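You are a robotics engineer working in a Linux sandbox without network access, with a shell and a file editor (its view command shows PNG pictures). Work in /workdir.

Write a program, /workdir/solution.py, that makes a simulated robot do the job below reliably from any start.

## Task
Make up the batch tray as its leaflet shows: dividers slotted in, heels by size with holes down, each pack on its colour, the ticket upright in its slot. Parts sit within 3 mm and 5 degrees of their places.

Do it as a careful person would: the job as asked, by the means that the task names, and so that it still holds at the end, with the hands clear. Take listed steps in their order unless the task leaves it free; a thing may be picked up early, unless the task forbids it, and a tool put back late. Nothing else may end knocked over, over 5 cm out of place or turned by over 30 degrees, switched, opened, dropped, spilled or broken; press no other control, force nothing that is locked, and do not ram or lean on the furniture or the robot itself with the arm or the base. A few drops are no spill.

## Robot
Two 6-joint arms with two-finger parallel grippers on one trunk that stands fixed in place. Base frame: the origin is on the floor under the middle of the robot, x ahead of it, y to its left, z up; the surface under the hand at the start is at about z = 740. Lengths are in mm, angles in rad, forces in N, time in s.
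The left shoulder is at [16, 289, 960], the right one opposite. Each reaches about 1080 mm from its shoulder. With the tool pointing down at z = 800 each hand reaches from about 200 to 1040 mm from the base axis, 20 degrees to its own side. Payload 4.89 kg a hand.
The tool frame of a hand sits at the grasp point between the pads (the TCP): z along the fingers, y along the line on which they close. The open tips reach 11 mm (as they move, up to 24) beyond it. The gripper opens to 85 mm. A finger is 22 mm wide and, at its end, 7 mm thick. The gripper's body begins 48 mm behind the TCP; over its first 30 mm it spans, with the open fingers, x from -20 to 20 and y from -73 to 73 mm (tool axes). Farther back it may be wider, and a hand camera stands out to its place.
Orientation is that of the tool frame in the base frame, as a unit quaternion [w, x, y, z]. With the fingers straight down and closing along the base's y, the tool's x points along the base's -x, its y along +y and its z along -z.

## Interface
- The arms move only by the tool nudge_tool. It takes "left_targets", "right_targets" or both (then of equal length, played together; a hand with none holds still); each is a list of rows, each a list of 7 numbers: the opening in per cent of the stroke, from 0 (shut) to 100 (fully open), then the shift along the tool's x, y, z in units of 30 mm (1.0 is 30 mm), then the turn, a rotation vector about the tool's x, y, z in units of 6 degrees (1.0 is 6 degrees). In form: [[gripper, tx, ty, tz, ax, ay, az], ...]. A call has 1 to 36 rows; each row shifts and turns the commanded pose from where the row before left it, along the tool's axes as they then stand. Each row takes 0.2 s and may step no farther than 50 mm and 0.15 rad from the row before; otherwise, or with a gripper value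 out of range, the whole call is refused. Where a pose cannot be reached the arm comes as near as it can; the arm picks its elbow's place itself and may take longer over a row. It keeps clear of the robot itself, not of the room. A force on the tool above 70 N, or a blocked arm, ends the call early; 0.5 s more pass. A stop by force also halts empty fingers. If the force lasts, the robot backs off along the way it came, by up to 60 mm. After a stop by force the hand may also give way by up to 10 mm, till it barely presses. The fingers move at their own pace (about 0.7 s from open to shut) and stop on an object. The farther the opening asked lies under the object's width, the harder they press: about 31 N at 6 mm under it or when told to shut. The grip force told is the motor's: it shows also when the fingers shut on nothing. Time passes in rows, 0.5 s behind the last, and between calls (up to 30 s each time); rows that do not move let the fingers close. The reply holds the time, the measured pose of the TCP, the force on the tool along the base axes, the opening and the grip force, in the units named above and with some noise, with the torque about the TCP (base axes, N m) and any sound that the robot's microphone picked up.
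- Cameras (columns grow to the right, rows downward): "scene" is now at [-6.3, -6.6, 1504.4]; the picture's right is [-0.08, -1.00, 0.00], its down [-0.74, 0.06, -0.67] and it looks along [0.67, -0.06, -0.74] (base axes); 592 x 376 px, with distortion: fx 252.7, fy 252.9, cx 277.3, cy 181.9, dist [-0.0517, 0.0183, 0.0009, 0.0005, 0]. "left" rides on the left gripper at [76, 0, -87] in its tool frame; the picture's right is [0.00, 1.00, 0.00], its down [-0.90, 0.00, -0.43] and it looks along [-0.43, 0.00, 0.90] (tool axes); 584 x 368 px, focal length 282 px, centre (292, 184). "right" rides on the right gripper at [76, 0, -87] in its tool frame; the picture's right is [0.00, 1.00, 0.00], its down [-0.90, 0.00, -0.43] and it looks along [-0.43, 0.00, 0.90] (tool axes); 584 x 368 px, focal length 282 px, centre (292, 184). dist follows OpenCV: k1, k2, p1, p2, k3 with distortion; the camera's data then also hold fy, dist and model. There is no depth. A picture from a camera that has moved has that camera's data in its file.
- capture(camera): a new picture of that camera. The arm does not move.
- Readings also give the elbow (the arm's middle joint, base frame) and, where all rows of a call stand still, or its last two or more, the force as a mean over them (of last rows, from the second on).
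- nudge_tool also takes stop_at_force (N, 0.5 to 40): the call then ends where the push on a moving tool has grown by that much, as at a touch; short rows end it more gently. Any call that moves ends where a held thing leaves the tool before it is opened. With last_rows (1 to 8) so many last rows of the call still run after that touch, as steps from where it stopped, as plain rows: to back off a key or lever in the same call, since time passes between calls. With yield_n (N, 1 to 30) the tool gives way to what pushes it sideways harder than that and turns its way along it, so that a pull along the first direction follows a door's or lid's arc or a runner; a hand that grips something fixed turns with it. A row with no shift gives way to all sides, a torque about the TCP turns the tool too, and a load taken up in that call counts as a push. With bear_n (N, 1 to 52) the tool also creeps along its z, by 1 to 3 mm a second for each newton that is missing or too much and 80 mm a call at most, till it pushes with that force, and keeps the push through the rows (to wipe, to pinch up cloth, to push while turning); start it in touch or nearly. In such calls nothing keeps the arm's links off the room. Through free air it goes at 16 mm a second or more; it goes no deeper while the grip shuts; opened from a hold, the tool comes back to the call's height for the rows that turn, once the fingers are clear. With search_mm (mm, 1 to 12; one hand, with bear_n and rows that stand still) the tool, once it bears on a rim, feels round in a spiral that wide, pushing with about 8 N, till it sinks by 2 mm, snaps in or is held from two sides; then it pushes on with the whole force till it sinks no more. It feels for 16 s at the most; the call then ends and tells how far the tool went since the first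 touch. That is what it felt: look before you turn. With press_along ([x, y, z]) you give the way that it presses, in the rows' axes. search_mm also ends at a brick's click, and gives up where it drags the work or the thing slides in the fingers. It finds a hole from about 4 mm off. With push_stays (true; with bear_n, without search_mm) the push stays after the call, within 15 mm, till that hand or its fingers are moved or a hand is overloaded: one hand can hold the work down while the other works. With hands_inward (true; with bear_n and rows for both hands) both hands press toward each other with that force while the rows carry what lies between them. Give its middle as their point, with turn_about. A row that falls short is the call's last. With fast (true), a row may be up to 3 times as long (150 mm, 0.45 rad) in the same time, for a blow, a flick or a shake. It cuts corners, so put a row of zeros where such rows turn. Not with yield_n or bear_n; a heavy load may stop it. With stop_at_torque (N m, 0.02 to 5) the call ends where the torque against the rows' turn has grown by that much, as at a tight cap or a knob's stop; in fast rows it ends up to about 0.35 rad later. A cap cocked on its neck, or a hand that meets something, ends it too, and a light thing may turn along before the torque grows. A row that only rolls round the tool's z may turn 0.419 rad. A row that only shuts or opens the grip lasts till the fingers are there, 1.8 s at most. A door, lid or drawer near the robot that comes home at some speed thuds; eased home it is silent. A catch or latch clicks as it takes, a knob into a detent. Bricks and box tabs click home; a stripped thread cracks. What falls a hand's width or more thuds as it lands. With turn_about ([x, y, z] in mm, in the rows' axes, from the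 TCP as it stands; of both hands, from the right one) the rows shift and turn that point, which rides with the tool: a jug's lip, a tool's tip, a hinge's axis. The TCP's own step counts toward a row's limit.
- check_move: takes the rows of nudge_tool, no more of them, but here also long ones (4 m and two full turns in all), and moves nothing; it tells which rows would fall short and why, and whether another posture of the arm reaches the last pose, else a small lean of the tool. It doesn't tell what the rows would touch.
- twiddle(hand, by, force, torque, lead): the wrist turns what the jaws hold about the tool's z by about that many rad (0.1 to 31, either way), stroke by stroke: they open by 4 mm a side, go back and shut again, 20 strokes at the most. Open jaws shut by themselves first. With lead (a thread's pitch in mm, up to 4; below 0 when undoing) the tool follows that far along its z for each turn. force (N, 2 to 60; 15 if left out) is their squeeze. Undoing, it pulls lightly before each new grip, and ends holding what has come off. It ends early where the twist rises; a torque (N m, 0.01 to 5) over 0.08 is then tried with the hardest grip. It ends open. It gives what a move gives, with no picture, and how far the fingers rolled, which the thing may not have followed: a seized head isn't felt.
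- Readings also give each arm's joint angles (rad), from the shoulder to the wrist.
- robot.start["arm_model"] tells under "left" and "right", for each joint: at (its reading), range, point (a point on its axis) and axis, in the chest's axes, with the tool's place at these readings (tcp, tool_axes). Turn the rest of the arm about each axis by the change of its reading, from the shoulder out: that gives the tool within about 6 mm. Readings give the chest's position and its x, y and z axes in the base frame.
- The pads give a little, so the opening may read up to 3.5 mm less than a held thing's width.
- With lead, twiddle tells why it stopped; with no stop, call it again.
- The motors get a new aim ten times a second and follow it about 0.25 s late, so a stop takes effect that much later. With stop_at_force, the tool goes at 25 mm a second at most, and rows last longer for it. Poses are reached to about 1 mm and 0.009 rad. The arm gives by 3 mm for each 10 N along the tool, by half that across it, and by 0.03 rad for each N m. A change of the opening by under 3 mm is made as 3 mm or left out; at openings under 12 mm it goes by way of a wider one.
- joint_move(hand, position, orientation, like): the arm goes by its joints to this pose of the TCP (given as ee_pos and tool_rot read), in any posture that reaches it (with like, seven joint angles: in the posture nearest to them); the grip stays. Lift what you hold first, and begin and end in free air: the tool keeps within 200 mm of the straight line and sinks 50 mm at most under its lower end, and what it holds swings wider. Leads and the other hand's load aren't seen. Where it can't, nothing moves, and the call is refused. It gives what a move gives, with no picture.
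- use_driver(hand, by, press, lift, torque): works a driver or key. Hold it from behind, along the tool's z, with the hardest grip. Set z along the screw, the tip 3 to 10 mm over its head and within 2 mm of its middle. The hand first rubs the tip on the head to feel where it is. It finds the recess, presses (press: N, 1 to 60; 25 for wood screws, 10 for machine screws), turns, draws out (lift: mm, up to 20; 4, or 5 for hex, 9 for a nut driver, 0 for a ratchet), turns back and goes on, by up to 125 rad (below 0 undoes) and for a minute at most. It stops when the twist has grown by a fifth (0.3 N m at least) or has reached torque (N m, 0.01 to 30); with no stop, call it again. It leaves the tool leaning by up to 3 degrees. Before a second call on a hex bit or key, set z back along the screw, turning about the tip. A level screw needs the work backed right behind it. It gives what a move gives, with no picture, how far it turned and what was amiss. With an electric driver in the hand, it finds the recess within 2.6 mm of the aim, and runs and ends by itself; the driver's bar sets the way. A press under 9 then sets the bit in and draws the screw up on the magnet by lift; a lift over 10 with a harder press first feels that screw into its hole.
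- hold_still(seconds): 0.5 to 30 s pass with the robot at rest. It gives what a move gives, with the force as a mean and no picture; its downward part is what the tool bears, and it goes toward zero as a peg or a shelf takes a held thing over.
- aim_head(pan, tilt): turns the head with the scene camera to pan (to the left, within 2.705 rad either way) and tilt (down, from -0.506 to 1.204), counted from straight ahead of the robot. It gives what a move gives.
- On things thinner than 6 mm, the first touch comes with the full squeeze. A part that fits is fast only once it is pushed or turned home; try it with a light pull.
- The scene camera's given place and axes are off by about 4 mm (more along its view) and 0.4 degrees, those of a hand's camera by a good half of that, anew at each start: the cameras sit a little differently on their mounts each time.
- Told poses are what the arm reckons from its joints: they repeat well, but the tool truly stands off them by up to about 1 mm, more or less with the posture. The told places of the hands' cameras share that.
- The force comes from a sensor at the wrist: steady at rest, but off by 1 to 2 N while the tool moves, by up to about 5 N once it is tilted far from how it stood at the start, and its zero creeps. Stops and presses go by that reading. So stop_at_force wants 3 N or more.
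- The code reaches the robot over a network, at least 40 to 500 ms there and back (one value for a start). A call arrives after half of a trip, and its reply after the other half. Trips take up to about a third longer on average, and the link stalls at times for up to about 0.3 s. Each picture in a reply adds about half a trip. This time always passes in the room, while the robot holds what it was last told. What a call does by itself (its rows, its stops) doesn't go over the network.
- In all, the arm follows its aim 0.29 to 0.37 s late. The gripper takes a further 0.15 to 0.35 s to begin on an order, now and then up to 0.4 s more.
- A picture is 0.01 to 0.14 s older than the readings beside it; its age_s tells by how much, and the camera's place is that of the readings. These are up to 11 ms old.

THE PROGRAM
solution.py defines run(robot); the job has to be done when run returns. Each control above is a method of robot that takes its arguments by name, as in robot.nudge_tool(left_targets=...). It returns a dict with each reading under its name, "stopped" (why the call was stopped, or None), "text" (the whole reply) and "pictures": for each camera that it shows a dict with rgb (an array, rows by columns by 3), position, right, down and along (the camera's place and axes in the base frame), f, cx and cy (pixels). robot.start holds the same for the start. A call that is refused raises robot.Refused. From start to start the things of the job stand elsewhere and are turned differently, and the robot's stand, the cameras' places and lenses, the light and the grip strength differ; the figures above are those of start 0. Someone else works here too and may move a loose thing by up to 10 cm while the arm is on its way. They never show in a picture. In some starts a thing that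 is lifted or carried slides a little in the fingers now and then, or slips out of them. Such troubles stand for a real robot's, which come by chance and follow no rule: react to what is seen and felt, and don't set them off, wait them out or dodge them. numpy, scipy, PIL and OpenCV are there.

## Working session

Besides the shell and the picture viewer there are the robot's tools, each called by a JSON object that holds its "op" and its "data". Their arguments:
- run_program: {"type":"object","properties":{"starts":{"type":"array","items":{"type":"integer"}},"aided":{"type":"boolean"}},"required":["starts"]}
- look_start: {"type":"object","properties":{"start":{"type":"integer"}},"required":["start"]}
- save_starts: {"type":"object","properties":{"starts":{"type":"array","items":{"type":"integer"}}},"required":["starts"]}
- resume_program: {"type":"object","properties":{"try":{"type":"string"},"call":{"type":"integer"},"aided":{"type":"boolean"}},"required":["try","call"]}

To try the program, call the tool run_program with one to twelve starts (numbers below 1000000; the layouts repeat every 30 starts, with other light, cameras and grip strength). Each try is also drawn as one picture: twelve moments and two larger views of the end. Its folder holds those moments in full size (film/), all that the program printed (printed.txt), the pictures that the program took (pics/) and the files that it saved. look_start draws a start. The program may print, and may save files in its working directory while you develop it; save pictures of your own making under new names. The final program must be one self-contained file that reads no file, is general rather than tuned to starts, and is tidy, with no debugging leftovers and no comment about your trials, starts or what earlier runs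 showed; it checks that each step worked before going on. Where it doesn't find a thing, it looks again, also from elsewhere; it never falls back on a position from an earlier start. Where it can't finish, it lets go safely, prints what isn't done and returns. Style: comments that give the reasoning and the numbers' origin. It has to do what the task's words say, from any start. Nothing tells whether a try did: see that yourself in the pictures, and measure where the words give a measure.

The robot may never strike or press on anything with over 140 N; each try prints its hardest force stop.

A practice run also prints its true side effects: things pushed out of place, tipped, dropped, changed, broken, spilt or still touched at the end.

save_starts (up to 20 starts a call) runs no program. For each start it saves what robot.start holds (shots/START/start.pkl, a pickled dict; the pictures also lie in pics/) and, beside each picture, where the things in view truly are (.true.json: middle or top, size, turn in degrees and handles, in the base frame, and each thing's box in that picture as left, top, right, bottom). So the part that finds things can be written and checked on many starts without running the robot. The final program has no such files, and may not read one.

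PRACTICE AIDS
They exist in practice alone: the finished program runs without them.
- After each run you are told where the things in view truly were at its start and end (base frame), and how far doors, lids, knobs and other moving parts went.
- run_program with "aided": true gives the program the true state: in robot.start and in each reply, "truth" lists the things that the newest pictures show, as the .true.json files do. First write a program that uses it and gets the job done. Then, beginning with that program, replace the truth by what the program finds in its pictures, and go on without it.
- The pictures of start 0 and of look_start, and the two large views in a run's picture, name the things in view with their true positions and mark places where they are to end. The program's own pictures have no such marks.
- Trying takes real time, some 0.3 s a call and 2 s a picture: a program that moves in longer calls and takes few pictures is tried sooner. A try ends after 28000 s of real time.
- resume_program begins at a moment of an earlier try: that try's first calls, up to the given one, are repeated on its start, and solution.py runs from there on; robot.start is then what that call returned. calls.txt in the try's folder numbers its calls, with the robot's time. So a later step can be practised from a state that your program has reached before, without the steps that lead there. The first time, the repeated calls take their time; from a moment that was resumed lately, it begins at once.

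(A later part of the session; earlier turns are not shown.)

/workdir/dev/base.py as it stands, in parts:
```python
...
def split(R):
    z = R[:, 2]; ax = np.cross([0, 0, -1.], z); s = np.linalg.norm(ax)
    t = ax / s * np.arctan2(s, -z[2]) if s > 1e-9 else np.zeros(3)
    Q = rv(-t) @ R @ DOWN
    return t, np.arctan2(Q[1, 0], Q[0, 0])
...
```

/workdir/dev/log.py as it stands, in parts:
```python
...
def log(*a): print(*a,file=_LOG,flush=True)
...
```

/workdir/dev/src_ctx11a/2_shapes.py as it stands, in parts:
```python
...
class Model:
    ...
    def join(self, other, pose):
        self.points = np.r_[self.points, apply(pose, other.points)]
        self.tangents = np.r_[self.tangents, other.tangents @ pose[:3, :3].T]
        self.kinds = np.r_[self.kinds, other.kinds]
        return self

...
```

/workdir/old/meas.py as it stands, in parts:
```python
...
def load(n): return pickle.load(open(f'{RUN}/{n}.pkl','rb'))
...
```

```bash
cd /workdir && cat src/2_shapes.py | sed -n 1,306p
```

```text
# ----------------------------------------------------------------------------------- shapes
# All sizes were measured on close pictures of the parts. The tray's frame lies on the bench under
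# the middle of its inside: x along its length toward the packs, y toward the ticket's slot.
# A part's frame lies in the middle of its underside and is parallel to the tray's once it is in.

BENCH = 740.0                   # height of the bench top
FLOOR, RIM = 6.0, 28.0          # the tray's floor and the top of its walls, over the bench
INSIDE = (160.0, 117.0)         # half length and half width between the walls
WALL = 8.0
ROWS = {"large": 78.0, "medium": 0.0, "small": -78.0, "red": 78.0, "white": 0.0, "grey": -78.0}
HEEL_COLUMNS = (-119.0, -37.0)
PACK_COLUMN = 82.0
LONG_SLOTS, SHORT_SLOTS = (39.0, -39.0), (-78.0, 4.0)   # the long dividers are notched at SHORT_SLOTS
TICKET_SLOT = (82.0, 132.0)

DIVIDER_LENGTH = {"long": 318.8, "short": 232.8}
DIVIDER_THICKNESS, DIVIDER_HEIGHT = 4.0, 22.0
NOTCH = [(-4.3, 0), (-2.4, 3.5), (-2.4, 11), (2.4, 11), (2.4, 3.5), (4.3, 0)]      # along the edge, depth
TICKET_SIZE = (66.0, 2.0, 55.0)
TICKET_IN_STAND, TICKET_IN_SLOT = 8.0, 12.0     # heights of its lower edge over the bench
RACK = (("short", -45.0), ("short", -15.0), ("long", 15.0), ("long", 45.0))     # across the rack
HEEL_SIZE = {"large": (60.0, 51.0, 17.2), "medium": (53.0, 45.0, 14.9), "small": (46.0, 39.0, 12.3)}
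HEEL_SLOPE = 0.158              # the top rises toward the round back; the third size is its middle
HEEL_WIDEST = 0.103             # so many lengths behind the middle
HEEL_TAPER = 0.92               # the size of the underside, which has the holes, against that of the top
PACK_HEIGHT = 21.5
# The top cover is 0.85 mm larger all round than the printed patch, and lies a little askew on its stack.
TOP_COVER = {"red": (1.0, 0.2, 0.35 * DEG), "white": (-0.3, -1.0, 0.55 * DEG), "grey": (1.1, 0.6, -1.5 * DEG)}

# Right halves of the coloured patches, from the hollow side to the bulging side.
PACK_HALF = {
    "red": [(0, -12.1), (8, -12.5), (19.4, -14.2), (51.3, -22.6), (57, -23.5), (59.2, -22.8),
            (63, -19.1), (68.3, -15.5), (70.5, -12), (71.5, -7.5), (70.3, -3.9), (66.7, -0.9),
            (55, 6.7), (38.5, 15.4), (30.5, 18.6), (20.5, 21.7), (8, 23.7), (0, 24.2)],
    "white": [(0, -12.2), (6, -12.3), (15.4, -13.7), (27.8, -16.7), (49, -23), (53.3, -23.5),
              (54.8, -22.9), (58, -18.6), (64, -15.1), (66.3, -10.5), (67, -5), (62.9, -1.1), (55, 4.8),
              (45.3, 10.8), (36.3, 15.5), (28.1, 18.9), (19.1, 21.9), (9.4, 23.7), (0, 24.1)],
    "grey": [(0, -12.2), (5.3, -12.3), (15.9, -14.1), (44.8, -22.8), (48.7, -23.1), (52.7, -18.6),
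             (58.9, -15.3), (61.3, -11), (62.1, -5.5), (58.6, -1.6), (50.8, 4.6), (42.9, 10),
             (30.6, 16.8), (17.5, 21.4), (9.6, 23.1), (0, 23.7)],
}

# The letters printed in the heels' cells, clockwise, so that the bright floor is on the left.
LETTER = {
    "large": [(8.8, -11.2), (-7.8, -11.2), (-7.8, 11.3), (-3.5, 11.3), (-3.5, -7.5), (8.8, -7.5)],
    "medium": [(-9.7, -9.1), (-9.7, 9.5), (-4.5, 9.5), (-0.1, -4), (4.3, 9.5), (9.4, 9.5), (9.4, -9.1),
               (6.2, -9.1), (6.2, 4.8), (1.2, -9.1), (-1.2, -9.1), (-6.5, 4.8), (-6.5, -9.1)],
    "small": [(-6.3, -10.2), (-9, -7.8), (-9.7, -5.4), (-6, -4.8), (-3.3, -7.6), (0.9, -8.1),
              (3.9, -7.3), (5.2, -4.6), (2.9, -2.1), (-4.2, -0.3), (-7.5, 1.5), (-8.9, 4.7),
              (-8.2, 8.5), (-5.5, 10.7), (-1.9, 11.6), (3.7, 11.3), (6.4, 10.2), (8.3, 6.8),
              (4.9, 5.9), (2.6, 8.2), (-1.2, 8.7), (-3.8, 7.8), (-4.8, 5.4), (-2.9, 3.2), (4.4, 1.4),
              (7.7, -0.3), (9.4, -4.5), (8.6, -7.9), (6, -10.2), (2.9, -11.2), (-2.8, -11.2)],
}

# What an edge looks like: brighter on its left, an outline that may step either way, or a thin
# dark line. ABSENT marks where a BRIGHT_LEFT edge must not go on: in a notch or past an end.
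BRIGHT_LEFT, OUTLINE, LINE, ABSENT = range(4)


def heel_outline(size):
    """Anticlockwise: a flat front, nearly straight flanks and half an ellipse for the back."""
    length, width, _ = HEEL_SIZE[size]
    arc = np.linspace(-np.pi / 2, np.pi / 2, 25)
    back = np.c_[length * (HEEL_WIDEST + (0.5 - HEEL_WIDEST) * np.cos(arc)), width / 2 * np.sin(arc)]
    return np.r_[[(-length / 2, -0.465 * width)], back, [(-length / 2, 0.465 * width)]]


def pack_outline(colour):
    half = np.array(PACK_HALF[colour], float)
    return np.r_[half, half[-2:0:-1] * (-1, 1)]


def grown(outline, margin):
    side = np.roll(outline, -1, 0) - outline
    after = side[:, ::-1] * (1, -1) / np.linalg.norm(side, axis=1)[:, None]
    before = np.roll(after, 1, 0)
    return outline + margin * (before + after) / (1 + np.sum(before * after, 1))[:, None]


def rectangle(half_x, half_y):
    return np.array([(-half_x, -half_y), (half_x, -half_y), (half_x, half_y), (-half_x, half_y)])


def at_height(outline, z):
    outline = np.asarray(outline, float)
    return np.c_[outline, np.broadcast_to(z, len(outline))]


def along(path, spacing):
    """Points at about that spacing along a path, and its direction at each."""
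    steps = np.diff(path, axis=0)
    lengths = np.linalg.norm(steps, axis=1)
    starts = np.r_[0, np.cumsum(lengths)]
    count = max(1, round(starts[-1] / spacing))
    stations = (np.arange(count) + 0.5) * starts[-1] / count
    piece = np.searchsorted(starts, stations) - 1
    tangents = steps[piece] / lengths[piece, None]
    return path[piece] + tangents * (stations - starts[piece])[:, None], tangents


class Model:
    """Points along a thing's edges, and boxes of its own that can hide them, in its frame."""

    def __init__(self, through=(0, 0, 0), solid=None):
        self.through = np.array(through, float)     # from a plate's face to its back
        self.planes = None if solid is None else ConvexHull(solid).equations
        self.points, self.tangents = np.zeros((0, 3)), np.zeros((0, 3))
        self.kinds = np.zeros(0, int)
        self.boxes, self.relief = [], None

    def trace(self, path, kind, spacing=2.0, closed=True):
        path = np.array(path, float)
        points, tangents = along(np.r_[path, path[:1]] if closed else path, spacing)
        self.points, self.tangents = np.r_[self.points, points], np.r_[self.tangents, tangents]
        self.kinds = np.r_[self.kinds, np.full(len(points), kind)]
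        return self

    def join(self, other, pose):
        self.points = np.r_[self.points, apply(pose, other.points)]
        self.tangents = np.r_[self.tangents, other.tangents @ pose[:3, :3].T]
        self.kinds = np.r_[self.kinds, other.kinds]
        return self

    def block(self, points, margin):
        """Hide what lies behind the box round these points. Edges on its top stay in view."""
        self.boxes.append((points.min(0) - (margin, margin, -0.05), points.max(0) + (margin, margin, -0.05)))
        return self

    def among(self, relief):
        """The same model, but hidden where the things in that relief stand in front of it."""
        model = copy.copy(self)
        model.relief = relief
        return model

    def contour(self, pose, eye):
        """The points in the base frame.

        A plate's narrow side is as bright as its face once it is turned up by 15 degrees; its far edge then shows.
        """
        points, through = apply(pose, self.points), pose[:3, :3] @ self.through
        outward = np.cross(through, self.tangents @ pose[:3, :3].T)
        bright = (outward[:, 2] > np.sin(15 * DEG) * np.linalg.norm(through)) & (np.sum(outward * (eye - points), 1) > 0)
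        return points + bright[:, None] * through

    def facing(self, pose, eye):
        """On a solid, an edge shows where a face beside it is turned to the eye by 6 degrees or more."""
        if self.planes is None:
            return np.ones(len(self.points), bool)
        ray = apply(inverse(pose), eye) - self.points
        nearer = self.points + ray / np.linalg.norm(ray, axis=1)[:, None]
        return (nearer @ self.planes[:, :3].T + self.planes[:, 3]).max(1) > np.sin(6 * DEG)

    def in_sight(self, pose, eye):
        clear = self.facing(pose, eye)
        if self.relief:
            points = apply(pose, self.points)
            rays = points + (eye - points) / (eye - points)[:, 2:] * np.arange(1.0, RIM, 2)[:, None, None]
            clear &= self.relief.depths(rays).max(0) < 2
        ray = apply(inverse(pose), eye) - self.points + 1e-9
        for low, high in self.boxes:
            a, b = (low - self.points) / ray, (high - self.points) / ray
            enter, leave = np.minimum(a, b).max(1), np.maximum(a, b).min(1)
            # A box behind the point does not hide it, but the point is then no part of an outline.
            clear &= (enter > leave) | ((leave < 0) & (self.kinds != OUTLINE))
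        return clear


class Kind:
    """A kind of part: its footprint, its height and the edges that show when it is the right way up."""

    def __init__(self, name, family, outline, height, model, rest=0.0):
        self.name, self.family, self.outline, self.height, self.upright = name, family, outline, height, model
        self.rest = rest        # height of its underside over the bench before it is taken
        self.faces = {}         # of a plate, the edges that show when its side +y or -y is up
        self.all_round = None   # of a heel, the edges on all its sides, for when it has turned over
        self.half_length = outline[:, 0].max()
        ring = along(np.r_[outline, outline[:1]], 6.0)[0]
        self.body = np.concatenate([at_height(ring, z) for z in np.linspace(0, height, 4)])
        self.middle = frame((0, 0, height / 2))

    def model(self, pose):
        if self.all_round and pose[2, 2] < np.cos(58 * DEG):
            return self.all_round
        # From 25 degrees on, a plate's face shows more of itself than its thin top.
        return self.faces[np.sign(pose[2, 1])] if self.faces and abs(pose[2, 1]) > 0.42 else self.upright

    def straightened(self, pose):
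        """Upright, with its top where it was."""
        return flat(*apply(pose, (0, 0, self.height))[:2], pose[2, 3], yaw_of(pose))

    def __str__(self):
        return f"{self.name} {self.family}".strip()


def face_models(thickness, strokes):
    """Both faces of a plate from (path, kind, spacing); paths are in x and z, anticlockwise as seen from -y."""
    faces = {side: Model(through=(0, -side * thickness, 0)) for side in (1, -1)}
    for (side, face), (path, kind, spacing) in itertools.product(faces.items(), strokes):
        face.trace([(x, side * thickness / 2, z) for x, z in path][::-side], kind, spacing, closed=False)
    return faces


def trace_bar(model, pose, start, end, kind, spacing=3.0):
    """Both edges of a divider's bright top, from start to end along it."""
    for way in (1, -1):
        edge = [(x, -way * DIVIDER_THICKNESS / 2, DIVIDER_HEIGHT) for x in (start, end)[::way]]
        model.trace(apply(pose, edge), kind, spacing, closed=False)


def divider_kind(name):
    half, height = DIVIDER_LENGTH[name] / 2, DIVIDER_HEIGHT
    upper, lower = (SHORT_SLOTS, ()) if name == "long" else ((), LONG_SLOTS[::-1])
    mouths = [x + side * NOTCH[-1][0] for x in upper for side in (-1, 1)]
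    stops = [-half] + mouths + [half]
    top = Model()
    for start, end in zip(stops[::2], stops[1::2]):
        trace_bar(top, frame(), start, end, BRIGHT_LEFT)
    for start, end in zip(mouths[::2], mouths[1::2]):
        trace_bar(top, frame(), start + 1.5, end - 1.5, ABSENT, 1.0)
    for way in (1, -1):
        top.trace([(way * half, way * y, height) for y in (-1.2, 1.2)], BRIGHT_LEFT, 0.4, closed=False)
        trace_bar(top, frame(), way * (half + 22) - 18, way * (half + 22) + 18, ABSENT)
    kind = Kind(name, "divider", rectangle(half, DIVIDER_THICKNESS / 2), height, top, rest=6.0)
    profile = ([(-half, 0)] + [(x + dx, depth) for x in lower for dx, depth in NOTCH] + [(half, 0), (half, height)]
               + [(x - dx, height - depth) for x in upper[::-1] for dx, depth in NOTCH] + [(-half, height), (-half, 0)])
    # A wall or a strip of tape has two long edges too, so ends and notches get more points to the millimetre.
    strokes = [(edge, BRIGHT_LEFT, 4.0 if abs(edge[1][0] - edge[0][0]) > 10 else 1.8) for edge in zip(profile, profile[1:])]
    strokes += [([(x - 18 * way, z), (x + 18 * way, z)], ABSENT, 4.0)
                for x in (half + 22, -half - 22) for way, z in ((1, 0), (-1, height))]
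    kind.faces = face_models(DIVIDER_THICKNESS, strokes)
    return kind


def heel_kind(size):
    outline = heel_outline(size)
    top = at_height(outline, HEEL_SIZE[size][2] + HEEL_SLOPE * outline[:, 0])
    kind = Kind(size, "heel", outline, top[:, 2].max(), Model().trace(top, BRIGHT_LEFT))
    kind.body[:, 2] *= (HEEL_SIZE[size][2] + HEEL_SLOPE * kind.body[:, 0]) / kind.height
    underside = at_height(HEEL_TAPER * outline, 0)
    hollow = at_height(outline * (0.57, 0.485) - (0.064 * HEEL_SIZE[size][0], 0), 0)
    kind.all_round = Model(solid=np.r_[top, underside]).trace(top, OUTLINE).trace(underside, OUTLINE).trace(hollow, OUTLINE, 4)
    for corner in (0, -1):
        kind.all_round.trace([top[corner], underside[corner]], OUTLINE, closed=False)
    return kind


def pack_kind(colour):
    outline = grown(pack_outline(colour), 0.85)
    x, y, yaw = TOP_COVER[colour]
    top = apply(flat(x, y, 0, yaw), at_height(outline, PACK_HEIGHT))
    return Kind(colour, "pack", outline, PACK_HEIGHT, Model().trace(top, BRIGHT_LEFT))


def ticket_kind():
    length, thickness, height = TICKET_SIZE
    x, y = length / 2, thickness / 2
    standing, hidden = Model(), RIM - TICKET_IN_SLOT        # by its stand or its slot
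    for side in (1, -1):
        standing.trace([(-x, side * y, hidden), (-x, side * y, height), (x, side * y, height), (x, side * y, hidden)],
                       OUTLINE, closed=False)
        # All that shows of its ends from straight above.
        standing.trace([(side * x, -0.5, height), (side * x, 0.5, height)], OUTLINE, 0.2, closed=False)
    standing.block(corners((-x, x), (-y, y), (0, height)), -0.05)
    kind = Kind("", "ticket", rectangle(x, y), height, standing, rest=TICKET_IN_STAND)
    kind.faces = face_models(thickness, [([(-x, 0), (x, 0), (x, height), (-x, height), (-x, 0)], OUTLINE, 2.0)])
    return kind


DIVIDERS = {name: divider_kind(name) for name in DIVIDER_LENGTH}
HEELS = [heel_kind(size) for size in HEEL_SIZE]
PACKS = [pack_kind(colour) for colour in PACK_HALF]
TICKET = ticket_kind()
# The ticket when it has fallen on a face, with its top toward -y, and the ticket's own frame in that one.
CARD_OUTLINE = rectangle(TICKET_SIZE[0] / 2, TICKET_SIZE[2] / 2)
CARD = Kind("fallen", "ticket", CARD_OUTLINE, TICKET_SIZE[1], Model().trace(at_height(CARD_OUTLINE, TICKET_SIZE[1]), OUTLINE))
TICKET_ON_CARD = frame((0, TICKET_SIZE[2] / 2, TICKET_SIZE[1] / 2), (np.pi / 2, 0, 0))

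# The places in the tray's frame, in the leaflet's order. A plate that is the same at both ends may stand either way round.
PLACES = {
    DIVIDERS["long"]: [flat(0, y, FLOOR) for y in LONG_SLOTS],
    DIVIDERS["short"]: [flat(x, 0, FLOOR, way * np.pi / 2) for x in SHORT_SLOTS for way in (1, -1)],
    **{kind: [flat(x, ROWS[kind.name], FLOOR) for x in HEEL_COLUMNS] for kind in HEELS},
    **{kind: [flat(PACK_COLUMN, ROWS[kind.name], FLOOR)] for kind in PACKS},
    TICKET: [flat(*TICKET_SLOT, TICKET_IN_SLOT, yaw) for yaw in (0, np.pi)],
}


def tray_model(contents=()):
    """The prints on the tray's floor and the tops of its dividers; contents are (kind, pose in the tray)."""
    model, z = Model(), FLOOR + 0.3
    for size, x in itertools.product(HEEL_SIZE, HEEL_COLUMNS):
        model.trace(at_height(heel_outline(size) + (x, ROWS[size]), z), LINE, 4)
        model.trace(at_height(np.add(LETTER[size], (x, ROWS[size])), z), BRIGHT_LEFT, 3)
    for colour in PACK_HALF:
        model.trace(at_height(pack_outline(colour) + (PACK_COLUMN + 0.2, ROWS[colour]), z), OUTLINE, 4)
    x, y = INSIDE
    for way in (1, -1):
        model.block(corners((way * x, way * (x + WALL)), (-y, y), (FLOOR, RIM)), 1.5)
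        model.block(corners((-x, x), (way * y, way * (y + WALL)), (FLOOR, RIM)), 1.5)
    for kind, pose in contents:
        model.block(apply(pose, kind.body), 1.5)
        if kind.family == "divider" and is_level(pose):
            half = kind.half_length - 8        # short of the ribs
            trace_bar(model, pose, -half, half, BRIGHT_LEFT, 6.0)
    return model
```

```bash
cd /workdir && cat > dev/bias.py <<'E'
import glob,re,sys,collections,numpy as np
D=collections.defaultdict(list); T=collections.defaultdict(list); B=collections.defaultdict(list)
num=lambda s:np.array(re.findall(r'-?\d+\.?\d*(?:e-?\d+)?',s),float)
for f in sorted(sum((glob.glob(f'runs/{r}_*/log.txt') for r in sys.argv[1:]),[])):
    last=None; first=None
    for l in open(f):
        if re.match(r'\w+ (heel|pack) t=',l): first=' '.join(l.split()[:2])
        if l.startswith('  look') and 'TRUE-est' in l:
            last=num(l.split('TRUE-est')[1])
            if first and len(last)>=4: B[first].append(last[[0,1,3]]); first=None
        m=re.match(r'  DONE (\w+ ?\w*) \[(.*)\]',l)
        if m:
            D[m[1]].append(num(m[2]))
            if last is not None and len(last)>=4: T[m[1]].append(last[[0,1,3]])
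for k in D:
    if 'heel' in k or 'pack' in k:
        d=np.array(D[k]); d=d[np.abs(d).max(1)<6]; s=f'{k:12} n={len(d)} est {d.mean(0).round(2)} sd {d.std(0).round(2)}'
        for nm,X in (('tray true-est',T),('bench true-est',B)):
            if X[k]: t=np.array(X[k]); t=t[np.abs(t).max(1)<6]; s+=f' | {nm} {t.mean(0).round(2)} sd {t.std(0).round(2)}'
        print(s)
E
python3 dev/bias.py 017 033 044 045 046; cat dev/log.py | head -70; python3 - <<'E'
import json,glob
f=sorted(glob.glob('/workdir/shots/*/pics/*scene*.true.json')+glob.glob('/workdir/shots/*/*scene*.true.json'))[0]; print(f); print(open(f).read()[:900])
E
```

```text
large heel   n=54 est [0.32 0.32 0.29] sd [0.62 0.46 1.23] | tray true-est [ 0.02 -0.02 -0.12] sd [0.47 0.6  0.34] | bench true-est [ 0.04 -0.04  0.07] sd [0.5  0.49 0.4 ]
medium heel  n=54 est [0.32 0.09 0.08] sd [0.7 0.5 1. ] | tray true-est [ 0.02 -0.03 -0.08] sd [0.42 0.55 0.49] | bench true-est [ 0.09 -0.01 -0.  ] sd [0.59 0.51 0.42]
small heel   n=54 est [ 0.11 -0.08 -0.15] sd [0.73 0.55 0.5 ] | tray true-est [-0.1  -0.02  0.14] sd [0.59 0.51 0.38] | bench true-est [-0.16 -0.05  0.04] sd [0.59 0.54 0.31]
red pack     n=27 est [-0.12 -0.   -0.86] sd [0.78 0.55 0.64] | tray true-est [-0.   -0.18  0.21] sd [0.56 0.54 0.28] | bench true-est [-0.18  0.03  0.19] sd [0.49 0.49 0.35]
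white pack   n=27 est [ 0.18  0.16 -0.15] sd [0.56 0.71 0.65] | tray true-est [ 0.18 -0.23 -0.07] sd [0.5  0.45 0.28] | bench true-est [ 0.62 -0.26  0.07] sd [0.56 0.52 0.31]
grey pack    n=27 est [ 0.09 -0.72  0.23] sd [0.65 0.55 0.33] | tray true-est [-0.31 -0.12 -0.21] sd [0.34 0.53 0.3 ] | bench true-est [-0.26 -0.22 -0.25] sd [0.46 0.61 0.36]

# ---- development wrapper (not part of the solution)
import pickle as _pickle
np.set_printoptions(suppress=True, precision=2, linewidth=200)
def show(F): return np.r_[F[:3,3],np.degrees(Rotation.from_matrix(F[:3,:3]).as_rotvec())]
def showd(a,b): return offset(a,b)/[1,1,1,DEG,DEG,DEG]
_LOG=open('log.txt','w')
def log(*a): print(*a,file=_LOG,flush=True)
class _Spy:
    def __init__(s,r): s.r=r; s.start=r.start; s.Refused=r.Refused; s.n=0; s.last=r.start; s.truth=r.start.get('truth')
    def __getattr__(s,name):
        def call(**k):
            out=getattr(s.r,name)(**k); s.n+=1; s.truth=out.get('truth',s.truth)
            if name=='capture':
                h=k['camera']; log(f'  #{s.n} picture {h}')
                _pickle.dump(dict(pic={a:b for a,b in out['pictures'][h].items() if a!='rgb'},hand=h,truth=out.get('truth'),read={a:b for a,b in s.last.items() if a!='pictures'}),open(f'p{s.n:03d}.pkl','wb'))
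            elif 'clock' in out:
                s.last=out
                if 'out of reach' in out['text']: log(f'  #{s.n} SHORT',[l for l in out['text'].split('\n') if 'out of reach' in l])
                if out['stopped'] or 'heard' in out['text'] or 'sound' in out['text']: log(f'  #{s.n} t={out["clock"]} stopped:',out['stopped'],[l for l in out['text'].split('\n') if 'heard' in l or 'sound' in l])
            return out
        return call
def true_error(arms,kind,pose):
    T=arms.robot.truth
    if not T: return ''
    c=pose@frame((0,0,kind.height/2))
    L=[t for t in T if all(w in t['name'] for w in str(kind).split()) and 'stand' not in t['name']]
    if not L: return 'TRUE unseen'
    t=min(L,key=lambda t:np.linalg.norm(c[:3,3]-t['centre']))
    d=c[:3,:3].T@(t['centre']-c[:3,3])
    return 'TRUE-est %s yaw %.1f tilt %s'%(np.round(d,1),wrap(t['yaw']*DEG-yaw_of(c))/DEG,t['tilt'])
_run=run
def run(robot): _run(_Spy(robot))
def dump(job,part):
    s=job.scene; u=s.surroundings
    _pickle.dump(dict(tray=s.tray,rack=s.rack,stand=s.stand,sur=u and (u.heights,u.edge),mount=job.arms.mount,index=s.parts.index(part),
        parts=[(p.pose,p.near,p.home) for p in s.parts]),open(f's{job.arms.robot.n:03d}.pkl','wb'))
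/workdir/shots/0/pics/000_scene.true.json
{"time_s": 0.0, "things": [{"name": "wooden batch tray", "centre": [651.0, -49.0, 754.0], "size": [336.0, 264.0, 28.0], "yaw": -91.0, "tilt": 0, "foot_top_z": [740.0, 768.0], "box": [229, 158, 324, 217]}, {"name": "small bare heel", "centre": [510.0, -474.0, 748.0], "size": [46.0, 39.0, 16.0], "yaw": -98.0, "tilt": 0, "foot_top_z": [740.0, 756.0], "box": [386, 203, 401, 214]}, {"name": "small bare heel", "centre": [734.0, 363.0, 748.0], "size": [46.0, 39.0, 16.0], "yaw": 123.0, "tilt": 0, "foot_top_z": [740.0, 756.0], "box": [167, 171, 180, 181]}, {"name": "banded pack of grey covers", "centre": [558.0, -315.0, 751.0], "size": [128.0, 50.0, 22.0], "yaw": -101.0, "tilt": 0, "foot_top_z": [740.0, 762.0], "box": [331, 193, 366, 209]}, {"name": "medium bare heel", "centre": [517.0, 378.0, 749.0], "size": [53.0, 45.0, 19.0], "yaw": 51.0, "tilt": 0, "foot_top_z": [740.0, 759.0], "box": [148, 2
```

```bash
cd /workdir && cat > dev/slides.py <<'E'
import glob,re,sys,collections,pickle,numpy as np
np.set_printoptions(suppress=True,precision=2,linewidth=200)
num=lambda s:np.array(re.findall(r'-?\d+\.?\d*(?:e-?\d+)?',s),float)
n=0
for f in sorted(sum((glob.glob(f'runs/{r}_*/log.txt') for r in sys.argv[1:]),[])):
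    L=open(f).read().split('\n'); n+=1
    for i,l in enumerate(L):
        if re.match(r'\w+ (heel|pack) t=',l):
            off=num(l.split('off')[1])
            if np.linalg.norm(off[:2])<25:
                nxt=next(m for m in L[i+1:] if re.match(r'\w+ ?\w* t=|  DONE|TROUBLE|FINAL',m))
                print(f.split('/')[1],' '.join(l.split()[:2]),off[[0,1,5]],'->',nxt.split('off')[-1][:70])
print(n,'runs')
P={'small':[(-119,-78),(-37,-78)],'medium':[(-119,0),(-37,0)],'large':[(-119,78),(-37,78)],'grey':[(82,-78)],'white':[(82,0)],'red':[(82,78)],'ticket':[(82,132)]}
E=collections.defaultdict(list)
for d in sorted(sum((glob.glob(f'runs/{r}_*') for r in sys.argv[1:]),[])):
    ps=sorted(glob.glob(d+'/p*.pkl'))
    if not ps: continue
    T=pickle.load(open(ps[-2],'rb'))['truth']
    if not T: continue
    tr=[t for t in T if 'tray' in t['name']]
    if not tr: continue
    tr=tr[0]; a=np.radians(tr['yaw']); R=np.array([[np.cos(a),np.sin(a)],[-np.sin(a),np.cos(a)]])
    for t in T:
        for k in P:
            if k in t['name'].split() and 'stand' not in t['name']:
                q=R@(np.array(t['centre'][:2])-tr['centre'][:2])+[0,7]; e=min((q-np.array(g) for g in P[k]),key=np.linalg.norm)
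                if np.linalg.norm(e)<20: E[k].append(e)
for k in E: e=np.array(E[k]); print(k,len(e),e.mean(0),e.std(0),np.sort(np.linalg.norm(e,axis=1))[-3:])
E
python3 dev/slides.py 017 033 045 046
```

```text
017_start101 medium heel [-0.06 -0.13  3.55] ->   DONE medium heel [ 0.82  0.11 -0.08]
017_start101 medium heel [ 1.03 -0.46 -2.95] ->   DONE medium heel [ 0.44 -0.23 -0.56]
017_start108 medium heel [1.06 0.69 3.38] ->   DONE medium heel [-0.06 -0.48 -0.33]
017_start108 red pack [-6.61  1.01  0.67] ->  [-6.82  1.96  0.    0.    0.   -0.2 ]
017_start108 red pack [-6.82  1.96 -0.2 ] ->   DONE red pack [-1.11 -0.66 -2.43]
017_start115 large heel [-0.39  1.93  3.49] ->   DONE large heel [-0.06  0.77  0.16]
017_start115 large heel [1.84 0.89 0.15] ->   DONE large heel [0.94 0.32 0.2 ]
017_start115 red pack [ 5.41 -0.18 -4.86] ->   DONE red pack [-0.6   0.44 -0.82]
017_start116 medium heel [-0.33  1.23  4.42] ->   DONE medium heel [ 0.35  0.85 -0.08]
017_start116 medium heel [-2.01  0.49  0.64] ->   DONE medium heel [0.08 0.03 0.53]
017_start117 large heel [ 0.58 -0.08 -3.89] ->   DONE large heel [-0.26  0.44  0.01]
017_start119 large heel [-0.59 -0.7   2.87] ->   DONE large heel [ 0.65  0.73 -0.46]
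017_start121 medium heel [1.85 0.01 0.76] ->   DONE medium heel [ 1.63  0.46 -0.11]
017_start122 large heel [ 2.83 -0.1   1.9 ] ->   DONE large heel [ 0.66 -0.46 -0.22]
017_start122 medium heel [2.06 0.56 0.59] ->   DONE medium heel [ 0.84 -0.36 -0.45]
017_start122 small heel [ 1.63 -1.01  0.38] ->   DONE small heel [-0.43  0.46 -1.03]
017_start123 large heel [-0.22  0.81  4.07] ->   DONE large heel [-0.01  0.07  0.09]
017_start123 medium heel [ 0.25 -0.05  3.28] ->   DONE medium heel [-0.32  0.71  0.73]
045_start152 large heel [ 2.4   1.29 -0.06] ->   DONE large heel [ 0.72  0.19 -0.02]
045_start152 white pack [ 1.91 -0.75  0.46] ->   DONE white pack [ 0.5   0.44 -0.13]
045_start153 medium heel [-1.14 -0.56  3.96] ->   DONE medium heel [ 0.09 -0.2   0.44]
045_start153 medium heel [-0.08  0.16 -3.13] ->   DONE medium heel [ 0.49 -0.53 -1.43]
045_start155 large heel [-3.47 -0.73  0.17] ->   DONE large heel [-0.32 -0.32 -0.14]
045_start155 large heel [-1.82  0.7   0.78] ->   DONE large heel [0.25 0.64 0.67]
045_start155 medium heel [-0.8  -0.43  3.29] ->   DONE medium heel [0.66 0.1  0.42]
045_start156 large heel [ 2.06 -0.19  4.37] ->   DONE large heel [0.53 0.25 0.42]
045_start156 medium heel [ 0.92  0.42 -2.87] ->   DONE medium heel [-0.22  0.04 -0.76]
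045_start156 small heel [-1.26 -3.52 -9.21] ->   DONE small heel [ 0.15 -0.15 -0.89]
045_start158 medium heel [ 1.74 -1.56 -3.08] ->   DONE medium heel [-0.03 -0.68  0.02]
045_start160 medium heel [ 1.99 -0.3  -1.24] ->   DONE medium heel [ 0.13 -0.04 -0.49]
045_start160 red pack [-3.45 -1.71  1.84] ->   DONE red pack [ 0.98 -0.18  0.3 ]
045_start160 white pack [-1.25 -1.61 -0.31] ->  [-1.43 -2.12  0.    0.    0.    1.23]
045_start160 white pack [-1.43 -2.12  1.23] ->   DONE white pack [ 0.17 -0.08 -0.01]
045_start160 grey pack [ 2.25 -0.2  -0.06] -> TROUBLE there is no room for the fingers at the grey pack
045_start160 grey pack [ 2.08 -0.19 -0.11] ->   DONE grey pack [ 0.4  -0.94  0.6 ]
046_start160 large heel [0.72 1.13 3.4 ] ->   DONE large heel [ 0.64 -0.08  1.24]
046_start160 medium heel [ 1.88 -0.7  -0.32] ->   DONE medium heel [ 0.97 -0.51 -0.05]
046_start160 small heel [ 2.1  -0.04 -0.05] ->   DONE small heel [ 0.41  0.51 -0.42]
046_start162 medium heel [0.45 0.6  2.85] ->   DONE medium heel [ 0.24  0.29 -0.8 ]
046_start163 medium heel [ 1.56 -0.44 -2.96] ->   DONE medium heel [ 0.58 -0.01 -0.9 ]
046_start163 red pack [-2.6   0.97 -0.38] ->   DONE red pack [-0.43 -0.37 -1.  ]
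046_start164 large heel [-1.95  0.52  0.46] ->   DONE large heel [-0.33  0.21  0.3 ]
046_start165 medium heel [-0.73  1.8   3.34] ->   DONE medium heel [0.6  0.75 0.53]
046_start166 medium heel [ 2.27  0.39 -0.98] ->   DONE medium heel [1.11 0.04 0.55]
28 runs
small 32 [-0.06 -0.07] [0.74 0.9 ] [2.03 2.24 2.24]
grey 16 [-0.38 -0.84] [1.01 0.78] [2.06 2.12 2.86]
medium 32 [ 0.17 -0.2 ] [0.73 0.77] [1.61 1.76 2.08]
white 16 [-0.   -0.13] [0.84 0.75] [1.76 1.76 2.  ]
large 32 [ 0.1  -0.07] [0.79 0.78] [1.69 1.82 2.32]
red 16 [-0.26 -0.16] [0.75 0.69] [1.41 1.48 1.76]
ticket 15 [-0.11  0.04] [0.68 0.55] [1.25 1.43 1.83]
```

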